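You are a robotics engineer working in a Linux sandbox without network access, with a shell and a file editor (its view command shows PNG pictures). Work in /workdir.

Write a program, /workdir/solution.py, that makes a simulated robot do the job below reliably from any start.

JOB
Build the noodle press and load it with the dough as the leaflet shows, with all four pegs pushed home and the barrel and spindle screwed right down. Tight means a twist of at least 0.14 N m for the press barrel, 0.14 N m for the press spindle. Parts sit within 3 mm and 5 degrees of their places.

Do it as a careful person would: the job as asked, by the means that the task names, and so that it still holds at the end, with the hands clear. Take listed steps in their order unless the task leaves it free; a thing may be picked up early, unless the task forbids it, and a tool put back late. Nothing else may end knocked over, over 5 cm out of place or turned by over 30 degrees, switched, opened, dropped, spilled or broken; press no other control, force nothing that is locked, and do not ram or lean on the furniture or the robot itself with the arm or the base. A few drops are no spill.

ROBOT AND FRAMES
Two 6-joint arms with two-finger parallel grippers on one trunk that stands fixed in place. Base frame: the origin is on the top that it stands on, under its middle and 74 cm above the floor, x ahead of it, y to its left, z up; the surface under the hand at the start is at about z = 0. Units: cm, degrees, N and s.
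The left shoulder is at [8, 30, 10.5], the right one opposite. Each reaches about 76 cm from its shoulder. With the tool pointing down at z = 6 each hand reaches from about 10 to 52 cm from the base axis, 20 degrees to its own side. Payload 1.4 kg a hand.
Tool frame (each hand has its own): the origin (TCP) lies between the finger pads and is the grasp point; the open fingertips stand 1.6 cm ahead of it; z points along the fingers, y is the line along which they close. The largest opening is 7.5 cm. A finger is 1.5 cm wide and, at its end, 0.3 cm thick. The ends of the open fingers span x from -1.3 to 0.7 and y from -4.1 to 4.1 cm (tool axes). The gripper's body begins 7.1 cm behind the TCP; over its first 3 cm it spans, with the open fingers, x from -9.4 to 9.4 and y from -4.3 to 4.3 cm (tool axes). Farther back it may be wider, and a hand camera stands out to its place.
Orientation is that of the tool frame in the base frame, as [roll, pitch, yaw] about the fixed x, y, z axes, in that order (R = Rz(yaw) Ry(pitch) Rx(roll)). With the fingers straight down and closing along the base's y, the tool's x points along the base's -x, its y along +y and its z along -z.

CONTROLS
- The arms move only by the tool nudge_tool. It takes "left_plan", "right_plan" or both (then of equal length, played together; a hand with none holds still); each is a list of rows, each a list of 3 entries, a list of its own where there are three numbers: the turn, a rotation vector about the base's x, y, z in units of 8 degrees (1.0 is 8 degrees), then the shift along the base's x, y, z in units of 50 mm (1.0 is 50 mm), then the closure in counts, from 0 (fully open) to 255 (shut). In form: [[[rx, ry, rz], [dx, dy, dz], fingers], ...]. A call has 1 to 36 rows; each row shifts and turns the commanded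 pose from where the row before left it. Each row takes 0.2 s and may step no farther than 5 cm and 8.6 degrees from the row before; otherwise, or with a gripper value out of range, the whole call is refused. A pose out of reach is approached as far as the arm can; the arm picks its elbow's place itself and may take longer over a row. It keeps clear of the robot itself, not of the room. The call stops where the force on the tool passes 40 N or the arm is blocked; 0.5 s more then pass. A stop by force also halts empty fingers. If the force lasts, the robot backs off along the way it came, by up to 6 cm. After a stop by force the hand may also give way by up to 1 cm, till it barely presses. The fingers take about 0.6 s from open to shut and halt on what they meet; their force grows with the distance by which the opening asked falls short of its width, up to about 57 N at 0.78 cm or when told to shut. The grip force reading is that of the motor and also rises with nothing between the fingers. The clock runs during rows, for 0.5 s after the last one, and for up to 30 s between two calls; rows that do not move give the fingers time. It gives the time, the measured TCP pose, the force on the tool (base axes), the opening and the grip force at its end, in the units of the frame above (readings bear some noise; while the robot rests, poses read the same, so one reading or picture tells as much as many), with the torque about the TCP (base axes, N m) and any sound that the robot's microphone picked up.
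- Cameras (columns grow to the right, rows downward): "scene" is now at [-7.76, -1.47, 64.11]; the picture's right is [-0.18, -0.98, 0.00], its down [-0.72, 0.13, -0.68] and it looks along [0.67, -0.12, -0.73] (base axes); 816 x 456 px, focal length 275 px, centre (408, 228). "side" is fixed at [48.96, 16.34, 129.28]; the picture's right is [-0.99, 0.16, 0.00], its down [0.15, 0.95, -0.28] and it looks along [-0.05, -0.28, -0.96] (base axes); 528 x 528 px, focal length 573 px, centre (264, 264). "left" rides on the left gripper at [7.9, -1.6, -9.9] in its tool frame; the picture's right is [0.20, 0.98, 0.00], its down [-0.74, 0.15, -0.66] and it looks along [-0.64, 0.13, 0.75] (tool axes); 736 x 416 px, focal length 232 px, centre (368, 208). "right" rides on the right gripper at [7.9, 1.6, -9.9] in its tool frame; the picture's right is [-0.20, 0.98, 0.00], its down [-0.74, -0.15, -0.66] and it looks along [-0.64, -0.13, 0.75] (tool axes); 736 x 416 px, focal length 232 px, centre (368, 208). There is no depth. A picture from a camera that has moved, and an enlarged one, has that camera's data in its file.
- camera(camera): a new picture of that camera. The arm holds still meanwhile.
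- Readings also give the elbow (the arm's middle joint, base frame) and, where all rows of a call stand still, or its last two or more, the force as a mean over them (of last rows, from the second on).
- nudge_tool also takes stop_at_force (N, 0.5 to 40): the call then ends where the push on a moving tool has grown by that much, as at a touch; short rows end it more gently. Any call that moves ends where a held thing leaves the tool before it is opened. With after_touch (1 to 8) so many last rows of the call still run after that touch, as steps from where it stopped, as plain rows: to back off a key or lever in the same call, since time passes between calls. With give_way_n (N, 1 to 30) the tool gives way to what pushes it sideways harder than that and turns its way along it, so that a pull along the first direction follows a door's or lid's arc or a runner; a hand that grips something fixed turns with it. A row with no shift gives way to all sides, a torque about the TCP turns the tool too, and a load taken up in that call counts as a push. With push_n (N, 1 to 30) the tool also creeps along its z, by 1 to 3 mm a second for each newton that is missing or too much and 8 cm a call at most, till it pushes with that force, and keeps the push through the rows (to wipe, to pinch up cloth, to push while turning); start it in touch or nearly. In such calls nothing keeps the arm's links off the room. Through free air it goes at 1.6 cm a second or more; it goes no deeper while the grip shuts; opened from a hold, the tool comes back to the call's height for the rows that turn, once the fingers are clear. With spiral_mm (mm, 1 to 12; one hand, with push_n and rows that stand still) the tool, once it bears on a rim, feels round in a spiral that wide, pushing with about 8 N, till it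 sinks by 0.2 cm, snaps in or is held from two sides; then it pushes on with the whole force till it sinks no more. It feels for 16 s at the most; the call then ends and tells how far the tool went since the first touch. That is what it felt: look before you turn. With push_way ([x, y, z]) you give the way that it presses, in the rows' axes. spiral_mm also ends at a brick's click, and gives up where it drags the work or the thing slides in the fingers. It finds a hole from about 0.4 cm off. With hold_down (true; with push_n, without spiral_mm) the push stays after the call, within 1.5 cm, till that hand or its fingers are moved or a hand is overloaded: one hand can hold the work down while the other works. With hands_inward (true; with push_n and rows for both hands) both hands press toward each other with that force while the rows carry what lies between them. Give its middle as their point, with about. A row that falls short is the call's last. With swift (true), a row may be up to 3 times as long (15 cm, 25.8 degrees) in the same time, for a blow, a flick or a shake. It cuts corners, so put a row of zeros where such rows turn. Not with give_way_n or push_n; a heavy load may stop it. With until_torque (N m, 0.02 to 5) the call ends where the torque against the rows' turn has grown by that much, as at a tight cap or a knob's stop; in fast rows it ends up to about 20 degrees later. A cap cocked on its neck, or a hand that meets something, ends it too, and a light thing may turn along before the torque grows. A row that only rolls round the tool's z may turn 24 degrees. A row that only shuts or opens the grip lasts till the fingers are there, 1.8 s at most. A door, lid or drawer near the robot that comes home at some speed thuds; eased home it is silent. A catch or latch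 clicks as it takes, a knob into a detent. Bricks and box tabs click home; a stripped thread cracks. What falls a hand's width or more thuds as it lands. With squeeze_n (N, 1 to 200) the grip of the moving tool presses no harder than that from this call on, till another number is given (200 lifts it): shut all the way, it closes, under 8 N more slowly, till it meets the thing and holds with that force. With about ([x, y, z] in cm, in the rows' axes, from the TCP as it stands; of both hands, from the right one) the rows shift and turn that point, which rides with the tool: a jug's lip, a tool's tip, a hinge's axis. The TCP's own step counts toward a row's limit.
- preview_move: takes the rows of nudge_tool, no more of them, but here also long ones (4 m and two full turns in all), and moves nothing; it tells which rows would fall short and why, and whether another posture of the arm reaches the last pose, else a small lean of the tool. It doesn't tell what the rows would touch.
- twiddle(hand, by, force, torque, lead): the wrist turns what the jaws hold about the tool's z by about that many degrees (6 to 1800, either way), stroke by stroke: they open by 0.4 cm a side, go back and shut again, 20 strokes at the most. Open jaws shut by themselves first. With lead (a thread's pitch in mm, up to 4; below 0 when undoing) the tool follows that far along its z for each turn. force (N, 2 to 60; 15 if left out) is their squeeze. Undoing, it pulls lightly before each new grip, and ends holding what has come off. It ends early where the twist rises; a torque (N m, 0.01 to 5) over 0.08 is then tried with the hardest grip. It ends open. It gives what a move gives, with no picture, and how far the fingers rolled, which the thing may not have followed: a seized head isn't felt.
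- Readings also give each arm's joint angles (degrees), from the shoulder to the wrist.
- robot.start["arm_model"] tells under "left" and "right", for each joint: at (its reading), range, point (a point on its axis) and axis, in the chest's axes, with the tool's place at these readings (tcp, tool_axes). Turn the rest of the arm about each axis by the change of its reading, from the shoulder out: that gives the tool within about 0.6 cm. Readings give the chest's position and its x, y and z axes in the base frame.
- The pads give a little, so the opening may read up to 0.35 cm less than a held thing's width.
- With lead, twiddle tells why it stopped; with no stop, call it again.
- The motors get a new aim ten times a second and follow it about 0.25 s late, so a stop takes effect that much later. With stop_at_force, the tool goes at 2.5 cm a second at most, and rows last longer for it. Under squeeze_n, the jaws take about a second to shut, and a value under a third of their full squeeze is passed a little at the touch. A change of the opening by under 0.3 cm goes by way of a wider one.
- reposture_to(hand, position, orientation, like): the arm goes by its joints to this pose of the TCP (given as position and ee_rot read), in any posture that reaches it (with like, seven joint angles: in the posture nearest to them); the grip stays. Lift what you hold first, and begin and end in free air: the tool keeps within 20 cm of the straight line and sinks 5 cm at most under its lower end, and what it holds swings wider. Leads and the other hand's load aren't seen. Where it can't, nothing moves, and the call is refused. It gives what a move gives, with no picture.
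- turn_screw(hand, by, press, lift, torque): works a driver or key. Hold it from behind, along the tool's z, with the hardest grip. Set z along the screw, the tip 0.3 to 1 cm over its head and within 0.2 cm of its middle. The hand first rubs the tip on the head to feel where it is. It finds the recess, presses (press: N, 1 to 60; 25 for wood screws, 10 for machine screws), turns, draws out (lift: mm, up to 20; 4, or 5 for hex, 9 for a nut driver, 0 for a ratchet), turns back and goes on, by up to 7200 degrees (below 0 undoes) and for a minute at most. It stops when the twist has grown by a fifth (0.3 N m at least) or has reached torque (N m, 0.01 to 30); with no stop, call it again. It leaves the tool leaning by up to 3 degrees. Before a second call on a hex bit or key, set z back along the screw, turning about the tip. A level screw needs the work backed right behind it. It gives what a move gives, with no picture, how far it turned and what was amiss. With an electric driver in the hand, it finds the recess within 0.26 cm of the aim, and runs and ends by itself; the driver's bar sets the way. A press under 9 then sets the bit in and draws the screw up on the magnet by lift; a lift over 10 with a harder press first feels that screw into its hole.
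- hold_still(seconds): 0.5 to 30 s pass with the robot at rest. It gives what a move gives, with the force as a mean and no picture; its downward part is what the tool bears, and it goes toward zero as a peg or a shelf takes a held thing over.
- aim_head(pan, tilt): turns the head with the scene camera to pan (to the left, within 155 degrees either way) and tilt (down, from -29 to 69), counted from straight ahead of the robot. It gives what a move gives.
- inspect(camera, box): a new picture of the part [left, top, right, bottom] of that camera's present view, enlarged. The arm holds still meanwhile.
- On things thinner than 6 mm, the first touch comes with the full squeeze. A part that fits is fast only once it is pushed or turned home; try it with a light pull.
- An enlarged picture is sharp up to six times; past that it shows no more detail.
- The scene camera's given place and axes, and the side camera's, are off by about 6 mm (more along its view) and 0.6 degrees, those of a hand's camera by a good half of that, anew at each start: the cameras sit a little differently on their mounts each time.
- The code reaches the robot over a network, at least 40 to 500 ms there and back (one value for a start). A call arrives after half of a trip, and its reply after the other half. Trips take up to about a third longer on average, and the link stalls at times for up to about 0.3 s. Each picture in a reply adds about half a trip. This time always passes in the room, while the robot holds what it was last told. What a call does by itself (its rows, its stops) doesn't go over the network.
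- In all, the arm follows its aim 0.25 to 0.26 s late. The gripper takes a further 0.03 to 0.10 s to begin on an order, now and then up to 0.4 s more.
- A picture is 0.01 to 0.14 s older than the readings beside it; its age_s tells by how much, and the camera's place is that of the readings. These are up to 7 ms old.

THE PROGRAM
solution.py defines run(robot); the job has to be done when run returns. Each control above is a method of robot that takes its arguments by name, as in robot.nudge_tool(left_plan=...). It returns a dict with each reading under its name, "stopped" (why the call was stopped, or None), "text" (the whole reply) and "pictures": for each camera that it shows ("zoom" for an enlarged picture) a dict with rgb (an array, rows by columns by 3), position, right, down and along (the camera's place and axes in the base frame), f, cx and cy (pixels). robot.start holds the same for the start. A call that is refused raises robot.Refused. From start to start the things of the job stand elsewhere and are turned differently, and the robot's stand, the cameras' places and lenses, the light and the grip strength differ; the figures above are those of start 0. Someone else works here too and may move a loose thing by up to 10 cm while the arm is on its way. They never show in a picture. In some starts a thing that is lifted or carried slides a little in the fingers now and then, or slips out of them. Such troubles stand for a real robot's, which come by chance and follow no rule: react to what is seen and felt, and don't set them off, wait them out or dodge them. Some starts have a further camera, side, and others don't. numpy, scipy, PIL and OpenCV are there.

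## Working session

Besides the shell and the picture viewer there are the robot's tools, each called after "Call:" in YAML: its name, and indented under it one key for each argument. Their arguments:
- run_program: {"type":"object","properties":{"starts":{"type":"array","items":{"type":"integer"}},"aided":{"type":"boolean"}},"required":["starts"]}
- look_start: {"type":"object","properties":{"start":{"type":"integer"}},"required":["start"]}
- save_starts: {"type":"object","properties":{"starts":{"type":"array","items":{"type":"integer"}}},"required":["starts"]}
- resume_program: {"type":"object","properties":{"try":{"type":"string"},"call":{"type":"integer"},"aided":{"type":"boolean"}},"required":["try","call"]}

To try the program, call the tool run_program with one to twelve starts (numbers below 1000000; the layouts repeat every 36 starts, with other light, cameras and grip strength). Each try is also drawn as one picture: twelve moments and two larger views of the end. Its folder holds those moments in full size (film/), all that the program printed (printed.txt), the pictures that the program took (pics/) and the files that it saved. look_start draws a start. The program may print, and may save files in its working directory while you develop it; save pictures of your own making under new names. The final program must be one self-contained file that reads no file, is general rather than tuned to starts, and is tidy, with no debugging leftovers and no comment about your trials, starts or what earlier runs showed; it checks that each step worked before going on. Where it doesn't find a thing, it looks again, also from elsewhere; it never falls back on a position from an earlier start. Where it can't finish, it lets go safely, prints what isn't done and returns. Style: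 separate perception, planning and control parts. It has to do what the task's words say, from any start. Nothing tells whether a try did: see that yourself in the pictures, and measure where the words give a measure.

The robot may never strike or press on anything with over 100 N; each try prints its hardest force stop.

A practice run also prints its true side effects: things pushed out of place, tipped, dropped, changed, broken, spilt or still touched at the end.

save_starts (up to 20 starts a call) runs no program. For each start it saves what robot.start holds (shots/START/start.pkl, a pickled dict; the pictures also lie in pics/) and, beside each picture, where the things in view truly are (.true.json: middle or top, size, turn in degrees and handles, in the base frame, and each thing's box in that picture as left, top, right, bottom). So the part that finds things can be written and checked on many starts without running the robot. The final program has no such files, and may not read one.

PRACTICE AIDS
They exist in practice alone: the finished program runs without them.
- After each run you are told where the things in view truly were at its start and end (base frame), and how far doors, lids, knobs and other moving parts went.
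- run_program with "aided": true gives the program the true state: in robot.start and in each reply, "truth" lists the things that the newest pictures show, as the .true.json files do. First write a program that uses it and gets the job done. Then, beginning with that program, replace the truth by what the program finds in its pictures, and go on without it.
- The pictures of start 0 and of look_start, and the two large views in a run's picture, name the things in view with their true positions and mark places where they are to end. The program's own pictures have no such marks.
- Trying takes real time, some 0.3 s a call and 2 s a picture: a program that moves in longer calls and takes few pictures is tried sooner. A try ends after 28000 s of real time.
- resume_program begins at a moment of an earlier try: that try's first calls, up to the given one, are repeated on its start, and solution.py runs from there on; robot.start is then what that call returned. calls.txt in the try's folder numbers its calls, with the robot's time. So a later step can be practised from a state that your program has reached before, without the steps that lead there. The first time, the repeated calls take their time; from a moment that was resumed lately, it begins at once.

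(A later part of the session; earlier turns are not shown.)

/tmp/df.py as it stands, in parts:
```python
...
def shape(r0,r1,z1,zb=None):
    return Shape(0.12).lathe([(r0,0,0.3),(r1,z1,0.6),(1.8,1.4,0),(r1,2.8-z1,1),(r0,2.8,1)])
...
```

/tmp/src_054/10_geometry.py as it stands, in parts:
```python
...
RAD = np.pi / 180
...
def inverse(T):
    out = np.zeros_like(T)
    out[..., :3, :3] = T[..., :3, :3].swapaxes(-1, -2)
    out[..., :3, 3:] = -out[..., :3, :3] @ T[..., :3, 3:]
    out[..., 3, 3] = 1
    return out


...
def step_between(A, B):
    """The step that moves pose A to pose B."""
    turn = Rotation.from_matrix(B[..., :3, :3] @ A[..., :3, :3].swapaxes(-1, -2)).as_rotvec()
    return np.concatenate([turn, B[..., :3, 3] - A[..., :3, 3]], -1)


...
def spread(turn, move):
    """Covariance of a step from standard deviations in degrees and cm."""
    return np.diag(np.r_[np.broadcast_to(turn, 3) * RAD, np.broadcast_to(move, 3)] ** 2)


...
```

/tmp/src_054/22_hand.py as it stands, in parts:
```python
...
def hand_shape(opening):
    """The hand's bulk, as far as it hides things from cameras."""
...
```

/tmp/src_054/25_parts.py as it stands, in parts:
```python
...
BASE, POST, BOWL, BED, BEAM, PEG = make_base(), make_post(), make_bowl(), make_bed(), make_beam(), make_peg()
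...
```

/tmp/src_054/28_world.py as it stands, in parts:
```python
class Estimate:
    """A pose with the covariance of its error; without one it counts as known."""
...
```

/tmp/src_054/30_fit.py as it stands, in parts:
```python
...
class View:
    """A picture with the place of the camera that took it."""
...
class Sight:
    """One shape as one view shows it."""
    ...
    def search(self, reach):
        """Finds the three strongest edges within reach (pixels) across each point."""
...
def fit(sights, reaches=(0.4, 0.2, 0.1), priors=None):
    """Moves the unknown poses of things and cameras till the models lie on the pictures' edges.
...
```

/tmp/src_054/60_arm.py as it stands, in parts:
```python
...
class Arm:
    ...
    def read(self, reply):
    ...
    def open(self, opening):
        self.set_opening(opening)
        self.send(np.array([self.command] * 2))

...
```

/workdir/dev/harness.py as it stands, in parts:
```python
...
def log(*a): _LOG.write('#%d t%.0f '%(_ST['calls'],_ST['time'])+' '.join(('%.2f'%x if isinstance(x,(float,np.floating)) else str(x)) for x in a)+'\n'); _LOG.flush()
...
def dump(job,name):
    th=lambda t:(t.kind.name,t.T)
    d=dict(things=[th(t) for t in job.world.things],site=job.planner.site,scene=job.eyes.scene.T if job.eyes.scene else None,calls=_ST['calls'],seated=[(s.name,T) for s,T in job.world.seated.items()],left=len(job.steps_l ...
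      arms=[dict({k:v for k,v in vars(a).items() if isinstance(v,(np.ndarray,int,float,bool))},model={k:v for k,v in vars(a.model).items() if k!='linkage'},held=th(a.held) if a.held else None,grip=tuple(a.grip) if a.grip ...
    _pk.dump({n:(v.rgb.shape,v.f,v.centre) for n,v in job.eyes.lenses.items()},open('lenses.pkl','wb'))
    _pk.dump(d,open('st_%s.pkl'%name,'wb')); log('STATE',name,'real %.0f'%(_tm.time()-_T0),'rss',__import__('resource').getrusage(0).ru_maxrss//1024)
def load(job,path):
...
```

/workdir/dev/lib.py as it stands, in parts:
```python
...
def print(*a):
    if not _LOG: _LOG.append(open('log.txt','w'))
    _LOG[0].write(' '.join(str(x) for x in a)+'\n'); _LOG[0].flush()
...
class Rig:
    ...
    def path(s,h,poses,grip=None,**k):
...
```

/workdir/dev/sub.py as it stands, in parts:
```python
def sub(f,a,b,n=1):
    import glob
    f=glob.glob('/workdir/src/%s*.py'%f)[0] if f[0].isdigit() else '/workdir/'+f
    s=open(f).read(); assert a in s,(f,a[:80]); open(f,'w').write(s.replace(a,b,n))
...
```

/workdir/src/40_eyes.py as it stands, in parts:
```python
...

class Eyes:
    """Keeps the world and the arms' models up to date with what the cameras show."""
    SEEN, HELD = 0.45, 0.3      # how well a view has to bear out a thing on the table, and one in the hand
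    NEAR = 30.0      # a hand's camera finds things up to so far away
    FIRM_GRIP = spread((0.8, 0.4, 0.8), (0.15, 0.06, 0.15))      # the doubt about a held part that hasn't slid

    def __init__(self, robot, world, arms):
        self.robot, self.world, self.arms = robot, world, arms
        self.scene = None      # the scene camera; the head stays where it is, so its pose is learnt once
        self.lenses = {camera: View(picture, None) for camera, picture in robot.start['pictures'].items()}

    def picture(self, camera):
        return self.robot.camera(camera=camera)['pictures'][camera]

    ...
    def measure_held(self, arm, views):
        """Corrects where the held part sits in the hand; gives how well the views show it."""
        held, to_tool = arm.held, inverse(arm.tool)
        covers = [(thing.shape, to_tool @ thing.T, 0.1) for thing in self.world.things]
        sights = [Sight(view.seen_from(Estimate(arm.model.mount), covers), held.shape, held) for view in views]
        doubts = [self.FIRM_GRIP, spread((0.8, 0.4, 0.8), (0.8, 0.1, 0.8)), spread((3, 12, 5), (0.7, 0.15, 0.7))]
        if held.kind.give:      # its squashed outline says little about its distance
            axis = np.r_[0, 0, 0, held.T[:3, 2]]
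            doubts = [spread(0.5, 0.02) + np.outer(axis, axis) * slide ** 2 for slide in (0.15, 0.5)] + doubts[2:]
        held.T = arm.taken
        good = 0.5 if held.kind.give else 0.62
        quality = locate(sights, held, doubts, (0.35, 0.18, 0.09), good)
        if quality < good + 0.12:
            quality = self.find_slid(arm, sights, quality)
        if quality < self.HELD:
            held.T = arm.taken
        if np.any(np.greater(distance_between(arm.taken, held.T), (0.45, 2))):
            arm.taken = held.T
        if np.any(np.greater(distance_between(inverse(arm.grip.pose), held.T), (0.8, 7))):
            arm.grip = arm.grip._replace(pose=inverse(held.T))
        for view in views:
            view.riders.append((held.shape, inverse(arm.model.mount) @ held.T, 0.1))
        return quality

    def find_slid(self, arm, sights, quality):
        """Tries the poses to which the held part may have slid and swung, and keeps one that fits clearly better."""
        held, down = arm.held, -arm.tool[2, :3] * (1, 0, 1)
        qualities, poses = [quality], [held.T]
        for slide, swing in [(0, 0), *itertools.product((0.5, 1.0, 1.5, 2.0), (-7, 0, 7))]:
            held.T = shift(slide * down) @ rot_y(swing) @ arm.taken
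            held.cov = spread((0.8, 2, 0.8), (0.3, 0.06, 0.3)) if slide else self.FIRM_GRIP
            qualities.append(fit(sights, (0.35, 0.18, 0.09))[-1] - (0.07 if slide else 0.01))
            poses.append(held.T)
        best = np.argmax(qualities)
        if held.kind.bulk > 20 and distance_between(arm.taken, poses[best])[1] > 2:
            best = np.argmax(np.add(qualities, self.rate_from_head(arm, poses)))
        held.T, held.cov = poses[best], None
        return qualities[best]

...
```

```bash
cd /workdir; export OMP_NUM_THREADS=1; cat > /tmp/col.py <<'EOF'
import re,glob,cv2,json,pickle,numpy as np,os
out=[]
for d in sorted(sum((glob.glob('runs/%s_start*'%r) for r in ('043','047','053','054')),[])):
    L=open(d+'/log.txt').read().split('\n'); want=None
    if not os.path.exists(d+'/st_base.pkl'): continue
    st=pickle.load(open(d+'/st_base.pkl','rb')); th={}
    for l in L:
        if 'STATE s01' in l: break
        m=re.search(r'PLAN (left|right) post .* grip (\d+) .* put None',l)
        if m: want=(m[1],int(m[2]))
        m=re.search(r'LOOK (k\d+) \w+ (\w+) q held=(\S+).* held (\[.*\])',l)
        if m and want and want[1]<4:
            side,g=want; want=None
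            k=cv2.imread(d+'/%s.jpg'%m[1])
            if k.shape[1]<1000: continue
            k=cv2.resize(k[:,:736],(46,26),interpolation=cv2.INTER_AREA).astype(float)
            fs=[f for f in glob.glob(d+'/pics/*_%s.png'%side) if int(os.path.basename(f).split('_')[0])<int(m[1][1:])*1.6+30 and int(os.path.basename(f).split('_')[0])>int(m[1][1:])-5]
            for f in fs:
                if f not in th: th[f]=cv2.resize(cv2.imread(f),(46,26),interpolation=cv2.INTER_AREA).astype(float)
            if not fs: continue
            f=min(fs,key=lambda f:np.abs(th[f]-k).mean()); n=int(os.path.basename(f).split('_')[0]); z=d+'/pics/%03d_zoom.png'%(n+1)
            if not os.path.exists(z) or np.abs(th[f]-k).mean()>3: continue
            out.append(dict(run=d[5:],k=m[1],f=f,z=z,grip=g,mount=st['arms'][side=='right']['model']['mount'],q=m[3],h=m[4]))
pickle.dump(out,open('/tmp/posts.pkl','wb')); print(len(out))
EOF
python /tmp/col.py
cat > /tmp/pf.py <<'EOF'
import glob,pickle,json,sys
exec(''.join(open(f).read() for f in sorted(glob.glob('/workdir/src/*.py'))))
np.set_printoptions(precision=2,suppress=True,linewidth=200)
S=pickle.load(open('/tmp/posts.pkl','rb'))
def pic(f):
    j=json.load(open(f[:-3]+'json')); j['rgb']=cv2.imread(f)[...,::-1].copy(); return j
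for s in S:
    riders=[(hand_shape(1.55),inverse(s['mount']),0.12)]
    s['views']=[View(pic(f),Estimate(s['mount']),[],riders) for f in (s['f'],s['z'])]
def trial(name,shape,cov,show=False,reaches=(0.35,0.18,0.09)):
    R=[]
    for s in S:
        T0=inverse(POST.grips[s['grip']].pose); e=Estimate(T0,cov)
        q=fit([Sight(v,shape,e) for v in s['views']],reaches)[-1]; st=step_between(T0,e.T); s['T']=e.T
        R.append(np.r_[q,st[3:],st[:3]/RAD])
        if show: print(s['run'],s['k'],R[-1],s['q'],s['h'])
    R=np.array(R); ok=(R[:,0]>0.55)&(abs(R[:,1])<0.5)
    print(name,ok.sum(),'mean',R[ok].mean(0),'std',R[ok].std(0),'zmin/max',R[ok,3].min().round(2),R[ok,3].max().round(2)); return R
if __name__=='__main__':
    trial('now',POST.shape,Eyes.FIRM_GRIP,True)
    trial('wide',POST.shape,spread((0.8,0.4,0.8),(0.3,0.06,0.3)))
    trial('tight yaw',POST.shape,spread((0.3,0.4,0.3),(0.15,0.06,0.15)))
    trial('tight yaw wide',POST.shape,spread((0.3,0.4,0.3),(0.3,0.06,0.3)))
EOF
python /tmp/pf.py
```

```text
71
043_start0 k0087 [ 0.75 -0.01  0.01  0.18  1.07  0.07  0.45] 0.74 [0.08 -0.00 0.14 | 1.0 0.0 0.3]
043_start1 k0061 [ 0.69 -0.1  -0.04  0.28  0.38 -0.13 -0.32] 0.71 [0.05 -0.08 0.18 | 0.1 0.0 -0.5]
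043_start10 k0091 [ 0.78  0.17 -0.08  0.22  0.59 -0.05 -0.07] 0.77 [0.04 -0.08 0.16 | 0.6 -0.0 -0.1]
043_start10 k0109 [ 0.79 -0.04 -0.06  0.01  0.38 -0.    0.09] 0.79 [0.09 -0.06 0.07 | 0.2 0.1 -0.0]
043_start13 k0064 [ 0.74 -0.03  0.05  0.21 -0.06  0.02  0.11] 0.74 [0.05 0.04 0.04 | -0.4 -0.0 0.1]
043_start13 k0088 [0.67 0.07 0.04 0.1  0.08 0.19 0.38] 0.74 [0.07 0.05 0.17 | 0.1 0.4 0.3]
043_start17 k0082 [ 0.75 -0.08  0.03  0.28 -0.23  0.14  0.01] 0.75 [0.00 0.04 0.26 | -0.5 0.1 0.1]
043_start17 k0109 [ 0.73  0.18 -0.03  0.08 -0.19 -0.1   0.01] 0.72 [0.09 -0.02 0.07 | 0.0 -0.0 0.0]
043_start2 k0061 [ 0.81  0.19 -0.    0.11 -0.58 -0.12 -0.19] 0.80 [0.06 -0.01 0.08 | -0.6 -0.1 -0.2]
043_start2 k0082 [ 0.78  0.06 -0.05  0.19 -0.39 -0.02 -0.39] 0.78 [0.03 -0.05 0.09 | -0.3 -0.1 -0.4]
043_start24 k0066 [ 0.77  0.01 -0.01  0.12  0.49 -0.04  0.17] 0.78 [0.09 0.00 0.12 | 0.3 0.0 0.3]
043_start24 k0087 [ 0.77  0.05 -0.   -0.05  0.44  0.06  0.36] 0.78 [0.11 -0.00 -0.06 | 0.3 0.0 0.3]
043_start4 k0115 [ 0.73  0.02 -0.05  0.27 -0.32  0.06 -0.35] 0.73 [-0.03 -0.04 0.24 | -0.3 0.1 -0.3]
043_start4 k0155 [ 0.68  0.06  0.02 -0.12  0.74 -0.17  0.33] 0.71 [0.04 -0.01 -0.22 | 0.5 -0.2 0.2]
043_start7 k0077 [ 0.76  0.1  -0.02  0.07  0.45 -0.2   0.16] 0.77 [0.14 -0.03 0.03 | 0.3 -0.1 0.1]
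043_start7 k0097 [ 0.75  0.05 -0.05  0.17  0.08  0.01  0.14] 0.77 [0.00 -0.04 0.13 | 0.2 -0.1 0.2]
043_start8 k0076 [ 0.75 -0.01 -0.07  0.15  0.29 -0.03 -0.24] 0.75 [0.01 -0.07 0.05 | 0.3 -0.0 -0.2]
043_start8 k0112 [ 0.68 -0.05  0.02  0.28 -0.43 -0.01 -0.32] 0.67 [-0.09 0.02 0.20 | -0.4 -0.0 -0.3]
047_start13 k0063 [ 0.74  0.    0.01  0.19  0.19  0.02 -0.12] 0.74 [0.10 -0.00 0.02 | -0.1 -0.1 -0.2]
047_start13 k0086 [0.75 0.03 0.07 0.16 0.14 0.08 0.31] 0.72 [0.08 0.04 -0.01 | -0.3 -0.0 0.2]
047_start17 k0069 [ 0.71 -0.04  0.02  0.25 -0.35  0.01  0.  ] 0.72 [-0.01 0.02 0.22 | -0.3 -0.0 -0.0]
047_start17 k0096 [ 0.58 -0.1   0.03  0.12  0.61  0.26  0.7 ] 0.60 [0.01 0.04 0.13 | 0.5 0.2 0.8]
047_start2 k0063 [ 0.79  0.08 -0.05  0.1  -0.17 -0.07 -0.27] 0.80 [0.03 -0.05 0.09 | -0.2 -0.1 -0.3]
047_start2 k0088 [ 0.79  0.1   0.    0.16 -0.58 -0.05 -0.1 ] 0.79 [0.04 0.01 0.12 | -0.5 -0.0 -0.1]
047_start22 k0059 [ 0.78  0.06 -0.07  0.12  0.24 -0.15 -0.32] 0.78 [0.07 -0.08 0.10 | 0.1 -0.0 -0.5]
047_start22 k0083 [ 0.77  0.24 -0.05  0.03 -0.17  0.3  -0.13] 0.77 [0.15 -0.05 -0.04 | -0.2 0.3 -0.1]
047_start24 k0064 [ 0.76  0.05 -0.02  0.11  0.65  0.06  0.32] 0.77 [0.12 -0.01 0.10 | 0.5 0.0 0.3]
047_start24 k0085 [ 0.79  0.13 -0.01  0.06  0.28 -0.04  0.32] 0.79 [0.07 -0.01 -0.05 | 0.3 -0.1 0.3]
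047_start7 k0077 [ 0.75 -0.02 -0.02  0.12  0.45 -0.17  0.18] 0.74 [0.12 -0.02 0.09 | 0.3 -0.1 0.2]
047_start7 k0098 [ 0.77  0.12 -0.02  0.11  0.15 -0.07  0.14] 0.77 [0.09 -0.02 0.06 | 0.2 -0.1 0.1]
053_start39 k0092 [ 0.74  0.1  -0.02  0.07 -0.05  0.46  0.24] 0.74 [0.19 -0.02 0.04 | 0.0 0.4 0.2]
053_start39 k0112 [ 0.62 -0.14 -0.05  0.09 -0.2   0.25  0.53] 0.68 [1.74 -0.10 0.31 | 0.1 6.6 -0.3]
053_start41 k0064 [ 0.77  0.19 -0.1   0.27  0.81 -0.02 -0.16] 0.78 [0.04 -0.11 0.19 | 0.7 0.0 -0.3]
053_start41 k0083 [ 0.76  0.12 -0.05  0.04  0.42 -0.04  0.2 ] 0.79 [0.10 -0.05 0.01 | 0.3 0.1 0.2]
053_start42 k0097 [ 0.73  0.15  0.01  0.19  0.19 -0.   -0.14] 0.74 [0.15 0.02 0.14 | 0.3 -0.0 -0.1]
053_start42 k0119 [ 0.68  0.11  0.    0.1   0.32 -0.02  0.2 ] 0.68 [0.07 0.01 0.06 | 0.4 0.0 0.2]
053_start45 k0079 [ 0.72  0.1  -0.02  0.31  0.74  0.09  0.17] 0.71 [0.03 -0.04 0.12 | 0.5 -0.0 -0.0]
053_start45 k0102 [ 0.66  0.05 -0.    0.35  0.62  0.21 -0.08] 0.72 [1.49 -0.04 0.86 | 0.8 4.0 -0.6]
053_start47 k0079 [ 0.7   0.06 -0.05  0.14  0.4  -0.27  0.17] 0.74 [0.10 -0.06 -0.01 | 0.3 0.0 0.0]
053_start47 k0132 [ 0.69  0.07 -0.02  0.19 -0.82 -0.04  0.1 ] 0.78 [-0.01 0.01 0.40 | -0.2 0.2 0.3]
053_start47 k0199 [ 0.71 -0.19  0.06  0.29 -0.44  0.   -0.07] 0.72 [-0.12 0.06 0.22 | -0.5 -0.0 -0.1]
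053_start50 k0061 [ 0.75 -0.01  0.01  0.14  0.08 -0.06  0.09] 0.77 [0.09 -0.00 0.03 | -0.1 -0.1 -0.1]
053_start50 k0082 [ 0.77  0.18 -0.01  0.04 -0.03 -0.03  0.02] 0.77 [0.12 -0.00 -0.02 | -0.0 -0.0 0.0]
053_start54 k0065 [ 0.75  0.09 -0.02  0.19  0.48 -0.02  0.04] 0.75 [0.12 -0.02 0.17 | 0.5 -0.0 0.1]
053_start54 k0085 [ 0.71  0.19 -0.02  0.11  0.47  0.35  0.16] 0.70 [0.20 -0.01 0.10 | 0.5 0.4 0.2]
053_start55 k0098 [ 0.77  0.01 -0.04  0.33  0.92  0.16  0.17] 0.71 [0.00 -0.06 0.23 | 0.5 0.0 -0.0]
053_start55 k0120 [ 0.75 -0.04 -0.02  0.31 -0.44  0.01 -0.49] 0.76 [-0.03 -0.02 0.25 | -0.4 0.0 -0.5]
053_start56 k0083 [ 0.77 -0.   -0.    0.09  0.78 -0.01  0.36] 0.76 [0.01 -0.00 0.02 | 0.6 -0.0 0.3]
053_start56 k0104 [0.74 0.18 0.03 0.17 0.35 0.33 0.42] 0.74 [0.16 0.04 0.08 | 0.4 0.3 0.4]
053_start61 k0060 [ 0.58  0.15 -0.08 -0.62 -1.33 -0.13 -0.27] 0.67 [0.41 -0.03 -0.04 | -0.2 1.4 -0.1]
053_start61 k0161 [ 0.57  0.09 -0.02 -0.17 -0.16  0.04 -0.49] 0.65 [1.13 0.05 -0.56 | -0.4 8.3 0.4]
053_start61 k0187 [ 0.75  0.12 -0.07  0.04  0.22 -0.1  -0.19] 0.75 [0.07 -0.06 -0.02 | 0.2 -0.1 -0.2]
054_start41 k0060 [ 0.78  0.05 -0.04  0.26  0.22  0.02  0.14] 0.79 [0.00 -0.04 0.16 | 0.3 -0.0 0.1]
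054_start41 k0080 [ 0.68  0.1  -0.15 -0.32 -0.81 -0.36 -0.72] 0.74 [0.12 -0.17 -0.64 | -1.2 -0.3 -0.9]
054_start41 k0178 [ 0.77  0.05  0.02 -0.34 -1.88 -0.28 -0.58] 0.77 [0.05 0.02 -0.35 | -1.9 -0.3 -0.6]
054_start41 k0276 [ 0.74 -0.11 -0.03  0.01  0.2  -0.02  0.15] 0.74 [0.01 -0.03 -0.08 | 0.0 -0.0 0.1]
054_start44 k0072 [ 0.74  0.07 -0.05  0.24  0.28 -0.02 -0.01] 0.74 [0.00 -0.05 0.14 | 0.3 -0.1 -0.0]
054_start44 k0107 [ 0.79 -0.17 -0.01  0.23  1.09  0.04  0.35] 0.79 [-0.11 -0.01 0.19 | 1.1 0.0 0.3]
054_start46 k0097 [ 0.78  0.09 -0.05  0.25  0.62  0.02  0.18] 0.78 [0.05 -0.05 0.16 | 0.6 0.0 0.2]
054_start46 k0118 [ 0.74  0.29 -0.03 -0.1  -0.26  0.29  0.1 ] 0.74 [0.15 -0.03 -0.15 | -0.2 0.3 0.1]
054_start47 k0080 [ 0.72 -0.03  0.02  0.13 -0.62 -0.1  -0.01] 0.77 [0.09 0.02 0.11 | -0.6 -0.0 -0.1]
054_start47 k0103 [ 0.7   0.02 -0.04 -0.06  0.31 -0.2   0.08] 0.72 [0.03 -0.03 0.05 | 0.2 -0.1 0.2]
054_start48 k0063 [ 0.77  0.04 -0.05  0.03  0.37  0.02 -0.13] 0.76 [-0.11 -0.04 0.01 | 0.6 0.0 -0.1]
054_start48 k0085 [ 0.79  0.11  0.02  0.06 -0.55 -0.05 -0.13] 0.79 [0.10 0.02 -0.04 | -0.5 -0.1 -0.1]
054_start51 k0058 [ 0.76 -0.11 -0.07  0.23  0.58 -0.04  0.03] 0.76 [-0.02 -0.07 0.17 | 0.5 -0.0 -0.1]
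054_start51 k0081 [ 0.77  0.11 -0.07  0.09  0.37 -0.1  -0.01] 0.76 [-0.02 -0.07 0.06 | 0.4 -0.1 -0.0]
054_start55 k0076 [ 0.71  0.   -0.07  0.26  0.5   0.03 -0.05] 0.73 [-0.00 -0.05 0.42 | 0.9 -0.0 0.0]
054_start55 k0101 [ 0.72  0.06 -0.04  0.29  0.39  0.13  0.18] 0.73 [0.02 -0.04 0.18 | 0.5 0.1 0.2]
054_start61 k0060 [ 0.7   0.16 -0.06 -0.42 -1.64 -0.21 -0.3 ] 0.74 [0.16 -0.07 -0.75 | -1.8 -0.1 -0.4]
054_start61 k0158 [ 0.7  -0.03 -0.03 -0.06  0.56 -0.04  0.07] 0.73 [0.01 -0.04 -0.15 | 0.5 0.1 0.1]
054_start61 k0183 [ 0.75  0.04 -0.03  0.04 -0.12 -0.07 -0.06] 0.75 [0.03 -0.03 0.04 | -0.1 -0.1 -0.1]
now 71 mean [ 0.73  0.05 -0.02  0.11  0.1   0.    0.02] std [0.05 0.09 0.04 0.17 0.57 0.15 0.27] zmin/max -0.62 0.35
wide 71 mean [ 0.74  0.05 -0.02  0.13  0.12  0.01  0.03] std [0.05 0.1  0.04 0.28 0.62 0.14 0.27] zmin/max -1.03 0.51
tight yaw 71 mean [ 0.73  0.05 -0.02  0.12  0.12 -0.    0.02] std [0.05 0.09 0.04 0.13 0.33 0.15 0.17] zmin/max -0.19 0.47
tight yaw wide 71 mean [ 0.73  0.05 -0.02  0.16  0.14 -0.01  0.02] std [0.05 0.1  0.04 0.19 0.35 0.14 0.17] zmin/max -0.31 0.69
```

```bash
cd /workdir; cat > /tmp/e6.py <<'EOF'
exec(open('/workdir/dev/sub.py').read())
sub('40','''    FIRM_GRIP = spread((0.8, 0.4, 0.8), (0.15, 0.06, 0.15))      # the doubt about a held part that hasn't slid
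''','')
sub('40','''            held.cov = spread((0.8, 2, 0.8), (0.3, 0.06, 0.3)) if slide else self.FIRM_GRIP
''','''            held.cov = held_spread(held, 2, 0.3) if slide else held_spread(held, 0.4, 0.15)
''')
sub('40','''        doubts = [self.FIRM_GRIP, spread((0.8, 0.4, 0.8), (0.8, 0.1, 0.8)), spread((3, 12, 5), (0.7, 0.15, 0.7))]
''','''        doubts = [held_spread(held, 0.4, 0.15), held_spread(held, 0.4, 0.8), spread((3, 12, 5), (0.7, 0.15, 0.7))]
''')
sub('40','''class Eyes:
''','''def held_spread(part, swing, slide):
    """The doubt about a part that may swing and slide between the pads; a post's flat sides keep it from turning."""
    turn = 0.3 if part.kind is POST else 0.8
    return spread((turn, swing, turn), (slide, 0.05 + slide / 16, slide))


class Eyes:
''')
EOF
python /tmp/e6.py; cat src/28_world.py src/32_finder.py src/35_calibration.py
```

```text
class Estimate:
    """A pose with the covariance of its error; without one it counts as known."""

    def __init__(self, T, cov=None):
        self.T = T.copy()
        self.cov = cov


class Thing(Estimate):
    """A thing on the table. The base's shape grows as parts are added to it."""

    def __init__(self, kind, T):
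        super().__init__(T)
        self.kind, self.shape = kind, kind.shape

    @property
    def centre(self):
        return apply(self.T, self.kind.shape.middle())

    def bottom(self):
        return apply(self.T, self.shape.vertices())[:, 2].min()

    def upright(self):
        return tilt_of(self.T) < 20


def make_feet():
    shape = Shape()
    for y in (-30, 30):
        shape.block((2.3, y - 10.1, 0), (9.7, y + 10.1, 0.3))
        shape.lathe([(3.9, 0, 0), (3.9, 5, 0), (5.2, 7, 0), (5.2, 14, 0)], shift(6, y, 0))
    return shape


ARM_FEET = make_feet()
WALL = Shape().block((70, -150, -5), (90, 150, 100))
CAMERA_POLE = Shape().lathe([(6.2, 0, 0), (6.2, 10, 0), (4.0, 14, 0)])
CAMERA_POLE.lathe([(3.3, 0, 0), (3.3, 65, 0)], shift(0.5, 0, 10) @ rot_y(-11))
FIXTURES = ARM_FEET.joined(WALL, ORIGIN).joined(CAMERA_POLE, ORIGIN)
# The table's corners, and the room that the leaning leaflet takes, in the frame of the fittings tray.
TABLE_TOP = np.array([(-92.5, -42), (27.5, 36)])
LEAFLET = Shape().solid([(x, y, z) for x in (-24, 24) for y, z in ((18.3, 0), (31, 30), (45, 0), (45, 30))])


def racked(post, tray):
    """A post's pose, set right into the tray's block if it stands there."""
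    for place in (tray @ RACK[:, None] @ POST.turns).reshape(-1, 4, 4):
        if np.all(np.less(distance_between(post, place), (2, 20))):
            return place
    return post


class World:
    """What is known to be on the table; a part in a hand isn't among it."""

    def __init__(self):
        self.things = []
        self.seated = {}      # for each seat that is taken, its part's pose in the base's frame
        self.doubts = []      # small things that weren't there when a hand came for them

    def all(self, *kinds):
        return [thing for thing in self.things if thing.kind in kinds]

    def one(self, kind):
        return next(iter(self.all(kind)), None)

    def is_press(self, thing):
        return thing.kind is BASE and bool(self.seated)

    def set_seat(self, seat, T):
        """Makes a part one with the base, at this pose in its frame; None takes it off again."""
        self.seated[seat] = T
        self.seated = {seat: T for seat, T in self.seated.items() if T is not None}
        self.one(BASE).shape = self.press_shape()

    def press_shape(self, without=()):
        shape = BASE.shape
        for seat, T in self.seated.items():
            if seat not in without:
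                shape = shape.joined(seat.kind.shape, T)
        return shape

    def new_thing(self, kind, T):
        thing = Thing(kind, T)
        if kind is BASE:
            thing.shape = self.press_shape()
        return thing

    def distrust(self, thing):
        self.things.remove(thing)
        if thing.kind.bulk < 12:
            self.doubts.append(thing)

    def doubts_about(self, thing):
        """How often a hand has come in vain for such a thing at this place."""
        return sum(other.kind is thing.kind and length(other.centre - thing.centre) < 1.5 for other in self.doubts)

    def missing(self):
        """How many parts of each kind are neither surely on the table nor in the press."""
        known = [thing.kind for thing in self.things if not self.doubts_about(thing)]
        known += [seat.kind for seat in self.seated]
        return {kind: count - known.count(kind) for kind, count in KIT.items() if count > known.count(kind)}

    def trays(self):
        return self.all(FRAME_TRAY, FITTINGS_TRAY)

    def rack_posts(self):
        for tray, post in itertools.product(self.all(FRAME_TRAY), self.all(POST)):
            post.T = racked(post.T, tray.T)

    def ledges(self):
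        """The boards of the press that a part may fall on: the pose of each top face, and half its width."""
        boards = [(BASE_TOP, 5.5)] + [{BED: (BED_TOP, 2.8), BEAM: (BEAM_TOP, 2.1)}[seat.kind]
                                      for seat in self.seated if seat.kind in (BED, BEAM)]
        return [(base.T @ shift(0, 0, z), half) for base in filter(self.is_press, self.things) for z, half in boards]

    def over_table(self, points, margin):
        """Which points lie over the table top, at least so far from its edges."""
        over = np.ones(np.shape(points)[:-1], bool)
        for tray in self.all(FITTINGS_TRAY):
            local = apply(inverse(tray.T), points)[..., :2]
            over &= np.all((local > TABLE_TOP[0] + margin) & (local < TABLE_TOP[1] - margin), -1)
        return over

    def floor_at(self, points, inset=0.0):
        """The height of the surface under points; the trays count as smaller by inset."""
        floor = np.zeros(np.shape(points)[:-1])
        for tray in self.trays():
            local = np.abs(apply(inverse(tray.T), points)) + inset
            floor = np.where((local[..., 0] < 12.8) & (local[..., 1] < 16.8), TRAY_FLOOR, floor)
        return floor

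    def height_of(self, thing):
        corners = apply(thing.T, thing.shape.vertices())
        return np.min(corners[:, 2] - self.floor_at(corners, 0.8))

    def set_on_floor(self, thing, way):
        """Slides a part along a way till it just touches the floor, if it has toppled there or seems sunk in it."""
        height = self.height_of(thing)
        if thing.kind in KIT and height < (-0.3 if thing.upright() else 1.5):
            thing.T = shift(-height * way / way[2]) @ thing.T

    def bodies(self, without=()):
        """Shape and pose of all that stands in an arm's way, without some things or the parts in some seats."""
        bodies = [(self.press_shape(without) if thing.kind is BASE else thing.shape, thing.T)
                  for thing in self.things if thing not in without]
        return bodies + [(LEAFLET, tray.T) for tray in self.all(FITTINGS_TRAY)] + [(FIXTURES, ORIGIN)]


# ======================================================================
# Perception: finding things
# ======================================================================

# Mean and spread of log(red / green), log(green / blue) and log(green), against the grey of the table.
COLOURS = {'red wood': ((0.42, 0.33, -0.75), (0.075, 0.12, 0.65)),
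           'pale wood': ((0.27, 0.50, -0.2), (0.055, 0.085, 0.6)),
           'tray wood': ((0.16, 0.29, -0.1), (0.04, 0.06, 0.5)),
           'dark wood': ((0.18, 0.09, -1.0), (0.07, 0.09, 0.4)),
           'brass': ((0.33, 1.25, -0.4), (0.16, 0.36, 0.9)),
           'white': ((0.02, 0.05, 0.5), (0.05, 0.09, 0.35)),
           'steel': ((0.0, -0.01, -0.3), (0.04, 0.05, 0.8))}
SHADED_COLOURS = dict(COLOURS, white=((0.02, 0.05, 0.0), (0.1, 0.2, 0.8)))      # the table passes for this white
TABLE = np.array([(-6, -74), (68, 68)])


def grid(low, high, step):
    xs, ys = (np.arange(a, b + step / 2, step) for a, b in zip(low, high))
    return np.stack(np.meshgrid(xs, ys, [0.0]), -1).reshape(-1, 3)


class Colours:
    """How well each pixel of a view matches each material, from 0 to 1."""

    def __init__(self, view, colours):
        self.view, self.colours = view, colours
        self.logs = np.log(cv2.GaussianBlur(view.rgb, (0, 0), 0.8).astype(np.float32) + 4)
        table = grid((5, -55), (66, 55), 1.0)
        table = table[view.inside(view.project(table)) & (view.local(table)[:, 2] > 3)]
        table = table[~view.covered(table)]
        values = sample(self.logs, view.project(table)[None])[0] if len(table) > 200 else self.logs[::8, ::8]
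        values = values.reshape(-1, 3)
        for tolerance in (0.3, 0.1):
            self.grey = np.median(values, 0) if tolerance < 0.2 else np.zeros(3)
            tint = np.ptp(values - self.grey, axis=1)
            values = values[tint <= max(tolerance, np.percentile(tint, 5))]
        self.grey = np.median(values, 0)

    def match(self, colour, points):
        """The match at the pixels of points, given as an array of shape (rows, columns, 3)."""
        pixels = self.view.project(points)
        cells = np.clip(np.round(pixels), 0, self.view.size - 1).astype(int)
        red, green, blue = np.moveaxis(self.logs[cells[..., 1], cells[..., 0]] - self.grey, -1, 0)
        mean, width = self.colours[colour]
        off = sum(((value - m) / w) ** 2 for value, m, w in zip((red - green, green - blue, green), mean, width))
        return np.where(self.view.inside(pixels, 0), 1 / (1 + (off / 5) ** 3), 0.0)


def resting_spread(world, thing, move, turn):
    """How far a thing's pose may be off: it lies flat, unless it lies across a tray's rim."""
    corners = apply(thing.T, thing.shape.vertices())
    floors = world.floor_at(corners[corners[:, 2] < corners[:, 2].min() + 1.2])
    leans = thing.kind in KIT and (np.ptp(floors) > 0 or 4 < tilt_of(thing.T) < 170)
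    tilt, rise = (5.0, 0.35) if leans else (0.15, 0.04)
    if thing.kind.period == 0 and abs(thing.T[2, 2]) > 0.9:
        turn = 0.01
    return spread((tilt, tilt, turn), (move, move, rise))


def edge_on_spread(T, move):
    """How far a post may be off; as it is gripped edge-on, a picture then tells little of its distance and turn."""
    axes = np.kron(np.eye(2), T[:3, :3])
    return axes @ spread((0.15, 0.15, 0.3), (move, 0.04, 0.04)) @ axes.T


class Finder:
    """Finds things in a view by their colours and edges."""

    def __init__(self, view, world, colours=COLOURS):
        self.view, self.world, self.colours = view, world, Colours(view, colours)

    def guesses(self, kind, rest, area):
        """The few poses in an area at which a thing that rests so looks most likely."""
        view, size = self.view, np.ptp(apply(rest, kind.shape.vertices()), axis=0)
        step = float(np.clip(size[:2].min() / 8, 0.4, 0.7)) if kind in KIT else 1.0
        spots = grid(*area, step)
        leaflet = Obstacles([(LEAFLET, tray.T) for tray in self.world.all(FITTINGS_TRAY)])
        spots = spots[self.world.over_table(spots, 1.5) & (leaflet.gap(spots[:, None] + 3 * UP) > -0.8)]
        spots[:, 2] = self.world.floor_at(spots) * (kind in KIT)
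        if kind.bulk < 12:
            spots = np.concatenate([spots] + [apply(T, grid((-11.5, -half), (11.5, half), step))
                                              for T, half in self.world.ledges()])
        middles = spots + UP * size[2] / 2
        around = grid((-1, -1), (1, 1), 1) * size[:2].min() * 0.3
        likely = (self.colours.match(kind.colour, middles[:, None] + around).mean(1) > 0.15)
        spots = spots[likely & (view.local(middles)[:, 2] > 4)]
        spots = spots[~view.covered(spots + UP * size[2] / 2)]
        if kind.period == 0 and abs(rest[2, 2]) > 0.9:
            sight_lines = spots - view.eye
            poses = shift(spots) @ rot_z(np.arctan2(sight_lines[:, 1], sight_lines[:, 0]) / RAD) @ rest
        else:
            pace = min(15.0, 1.5 * step / (size[:2].max() / 2) / RAD)
            span = (0, kind.period if rest is ORIGIN else 360) if kind in KIT else (-130, -50)
            yaws = np.arange(*span, pace)
            poses = (shift(spots)[:, None] @ rot_z(yaws) @ rest).reshape(-1, 4, 4)
        colour = np.concatenate([self.colours.match(kind.colour, apply(some, kind.core)).mean(1)
                                 for some in np.array_split(poses, len(poses) // 5000 + 1)])
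        beside = spots[:, None] + UP * size[2] / 2 + 0.8 * kind.bulk * rot_z(np.arange(0, 360, 45))[:, :3, 0]
        beside = self.colours.match(kind.colour, beside).mean(1).repeat(len(poses) // max(len(spots), 1))
        chosen = np.argsort((kind.bulk < 12) * 0.5 * beside - colour)[:12000]
        chosen = chosen[colour[chosen] > 0.3]
        poses, score = poses[chosen], np.sqrt(colour[chosen])
        eyes = (inverse(poses) @ np.r_[view.eye, 1])[:, :3]
        _, groups = np.unique(np.round(unit(eyes) * 4) @ [1, 10, 100], return_inverse=True)
        for group in np.unique(groups):
            members = np.flatnonzero(groups == group)
            points, tangents, weights = kind.shape.visible_edges(eyes[members].mean(0), 90)
            pixels = view.project(apply(poses[members], points))
            ahead = view.project(apply(poses[members], points + 0.1 * tangents))
            edges = view.edge_map(0.75 * step * view.pixels_per_cm(poses[members[0], :3, 3]))
            score[members] *= edges.at(pixels, ahead - pixels) @ weights / weights.sum()
        picks = []
        if kind is POST and rest is ORIGIN:
            picks = [tray.T @ slot for tray in self.world.all(FRAME_TRAY) for slot in RACK]
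        while len(picks) < 2 + 2 * KIT.get(kind, 1) and len(score) and score.max() > 0.04:
            picks.append(poses[score.argmax()])
            near = np.linalg.norm(poses[:, :3, 3] - picks[-1][:3, 3], axis=1) < 3 * step
            score[near & (np.sum(poses[:, :3, :3] * picks[-1][:3, :3], (1, 2)) > 2)] = 0
        return picks

    def rate(self, thing, others):
        """Lays a thing on the view's edges, and tells how well the view bears it out, from 0 to 1."""
        sight = Sight(self.view, thing.shape, thing, [(other.shape, other) for other in others])
        doubt = resting_spread(self.world, thing, 0.5, min(25, 150 / thing.kind.bulk))
        quality = locate([sight], thing, [doubt, doubt], (0.35, 0.15))
        if thing.kind is SPINDLE:
            quality = find_bar([sight], thing, 0.4)
        self.world.set_on_floor(thing, self.view.eye - thing.centre)
        return quality * self.looks_like(thing, sight)

    def looks_like(self, thing, sight):
        """Near 1 if enough of the thing is in sight and has its colour."""
        core = apply(thing.T, thing.kind.core)
        seen = self.view.inside(self.view.project(core)) & ~sight.hidden(core)
        if seen.mean() < 0.3:
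            return 0.0
        colour = self.colours.match(thing.kind.colour, core[seen]).mean()
        return float(min(1.0, 0.15 + 1.2 * colour) * min(1.0, 0.55 + 0.6 * seen.mean()))

    def shows(self, points, without=None):
        """Which points the view shows, for all that is known to stand in the way."""
        others = [(thing.shape, thing) for thing in self.world.things if thing is not without]
        hidden = Sight(self.view, None, None, others).hidden(points)
        return self.view.inside(self.view.project(points)) & (self.view.local(points)[:, 2] > 3) & ~hidden

    def review(self):
        """Forgets the parts that the view should show and doesn't, and follows those that have shifted."""
        for thing in list(self.world.things):
            if self.shows(apply(thing.T, thing.kind.core), thing).mean() > (0.6 if thing.kind in KIT else 0.2):
                seen = copy.copy(thing)
                if self.rate(seen, [other for other in self.world.things if other is not thing]) < 0.42:
                    if thing.kind in KIT:
                        self.world.things.remove(thing)
                elif length(seen.centre - thing.centre) > 0.5:
                    thing.T = seen.T

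    def find_trays(self):
        """Finds both trays, and from them how high and how level the camera truly is."""
        trays = [Thing(kind, T) for kind, ys in ((FRAME_TRAY, (5, 66)), (FITTINGS_TRAY, (-60, -5)))
                 for T in self.guesses(kind, ORIGIN, np.c_[(24, 50), ys])[:1]]
        for tray in trays:
            tray.cov = resting_spread(self.world, tray, 3, 8)
        self.view.camera.cov = spread(0.7, 0.7)
        qualities = fit([Sight(self.view, tray.shape, tray) for tray in trays], (1.2, 0.8, 0.5, 0.3, 0.15))
        self.view.camera.cov = None
        self.world.things += [Thing(tray.kind, tray.T) for tray, quality in zip(trays, qualities) if quality > 0.4]

    def find(self, wanted, area=TABLE):
        """Adds to the world what it finds of the wanted kinds, up to so many of each."""
        wanted, added = dict(wanted), []
        for lying, good in ((False, 0.54), (True, 0.6)):
            found = []
            for kind in (kind for kind, count in wanted.items() if count > 0):
                for rest in kind.rests[1:] if lying else kind.rests[:1]:
                    found += [self.world.new_thing(kind, T) for T in self.guesses(kind, rest, area)]
            rated = [(self.rate(thing, self.world.things), thing) for thing in found]
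            for score, thing in sorted(rated, key=lambda pair: -pair[0] - 0.004 * pair[1].kind.bulk):
                if score > good - 0.1 and wanted[thing.kind] > 0 and not self.clashes(thing):
                    if self.rate(thing, self.world.things) > good and not self.clashes(thing):
                        self.world.things.append(thing)
                        added.append(thing)
                        wanted[thing.kind] -= not self.world.doubts_about(thing)
        return added

    def clashes(self, thing):
        """Whether a thing would be off the table, inside another, or only another's picture."""
        core, eye = apply(thing.T, thing.kind.core), self.view.eye
        holders = [tray for tray in self.world.all(FITTINGS_TRAY) if thing.kind is SPINDLE and thing.upright()
                   and length(apply(tray.T, SOCKET) - thing.T[:3, 3]) < 1.5]
        for shape, T in self.world.bodies(holders):
            roughly_known = shape in (LEAFLET, FIXTURES)
            if np.mean(Obstacles([(shape, T)]).gap(core[:, None]) < -0.1) > (0.3 if roughly_known else 0.15):
                return True
        behind = eye + 2 * (core - eye)
        for other in self.world.things:
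            if other.kind.colour == thing.kind.colour or (thing.kind is DIE and other.kind in (BED, BEAM, BASE)):
                back = inverse(other.T)
                if other.shape.hides(apply(back, eye), apply(back, behind)).mean() > 0.6:
                    return True
        return False


# ======================================================================
# Perception: where the arms truly are
# ======================================================================

class ArmModel:
    """Where an arm's links, hand and camera truly are, given what its motors read.

    The joints have offsets and bend under load, the foot stands a little off, and a small
    rest depends on the posture. The hand camera's pictures teach all of that."""
    OFFSET, BEND, FOOT, REST = (slice(k, k + 6) for k in range(0, 24, 6))
    REST_SPREAD = spread(0.25, 0.15)

    def __init__(self, side):
        self.linkage = Linkage(side)
        s = self.linkage.sign
        self.mount = shift(CAMERA_PLACE * [1, -s, 1]) @ rot_z(90 - 11.6 * s) @ rot_x(-41.1)
        self.palm = np.r_[PALM_BALLS, camera_balls(self.mount[:3, 3])]
        self.load = 0.0
        self.state = np.r_[0, 0.3, 0, 0, 0, 0, 0, 0.045, 0.045, 0.33, 0.65, 0.1,
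                           0, -0.97 * RAD, 0, 0, 0, -0.17, np.zeros(6)]
        self.cov = np.diag(np.r_[0.7, 0.4, 0.4, 2.0, 1.6, 2.3, 0.001, 0.02, 0.04, 0.1, 0.3, 0.3, np.zeros(12)] ** 2)
        self.cov[self.FOOT, self.FOOT] = spread((0.25, 0.35, 0.1), (0.9, 0.6, 0.25))
        self.cov[self.REST, self.REST] = self.REST_SPREAD

    def _footing(self, state):
        return moved(shift(self.linkage.foot), state[self.FOOT]) @ shift(-self.linkage.foot)

    def _bend(self, q, state):
        return state[self.OFFSET] + state[self.BEND] * self.linkage.gravity(q, self.load)

    def frames(self, q, state=None):
        state = self.state if state is None else state
        footing = self._footing(state)
        frames = [footing @ frame for frame in self.linkage.frames(q + self._bend(q, state))]
        return frames[:6] + [moved(frames[6], state[self.REST])]

    def tool(self, q):
        return self.frames(q)[6]

    def solve(self, T):
        """The readings at which the tool is truly at these poses."""
        q = bent = self.linkage.solve(inverse(self._footing(self.state)) @ moved(T, -self.state[self.REST]))
        for _ in range(3):
            q = bent - self._bend(q, self.state)
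        return q

    def _slopes(self, q):
        """The camera's pose, and how it changes with each number of the state."""
        poses = np.array([self.frames(q, self.state + d)[6] for d in np.r_[np.zeros((1, 24)), 1e-4 * np.eye(24)]])
        poses = poses @ self.mount
        return poses[0], step_between(poses[0], poses[1:]).T / 1e-4

    def camera(self, q):
        T, J = self._slopes(q)
        return Estimate(T, J @ self.cov @ J.T)

    def learn(self, q, camera):
        """Takes over what a fit has found out about the camera's pose."""
        T, J = self._slopes(q)
        before = J @ self.cov @ J.T
        gain = self.cov @ J.T @ np.linalg.inv(before)
        self.state = self.state + gain @ step_between(T, camera.T)
        self.cov = self.cov - gain @ (before - camera.cov) @ gain.T
        self.state[self.REST] += step_between(self.tool(q), camera.T @ inverse(self.mount))

    def travel(self, q_from, q_to):
        """Forgets the posture's own error as the arm leaves that posture."""
        keep = np.ones(24)
        keep[self.REST] = kept = 0.97 * np.exp(-(length(q_to - q_from) / 45) ** 1.5)
        self.state = self.state * keep
        self.cov = self.cov * np.outer(keep, keep)
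        self.cov[self.REST, self.REST] += (1 - kept ** 2) * self.REST_SPREAD
```

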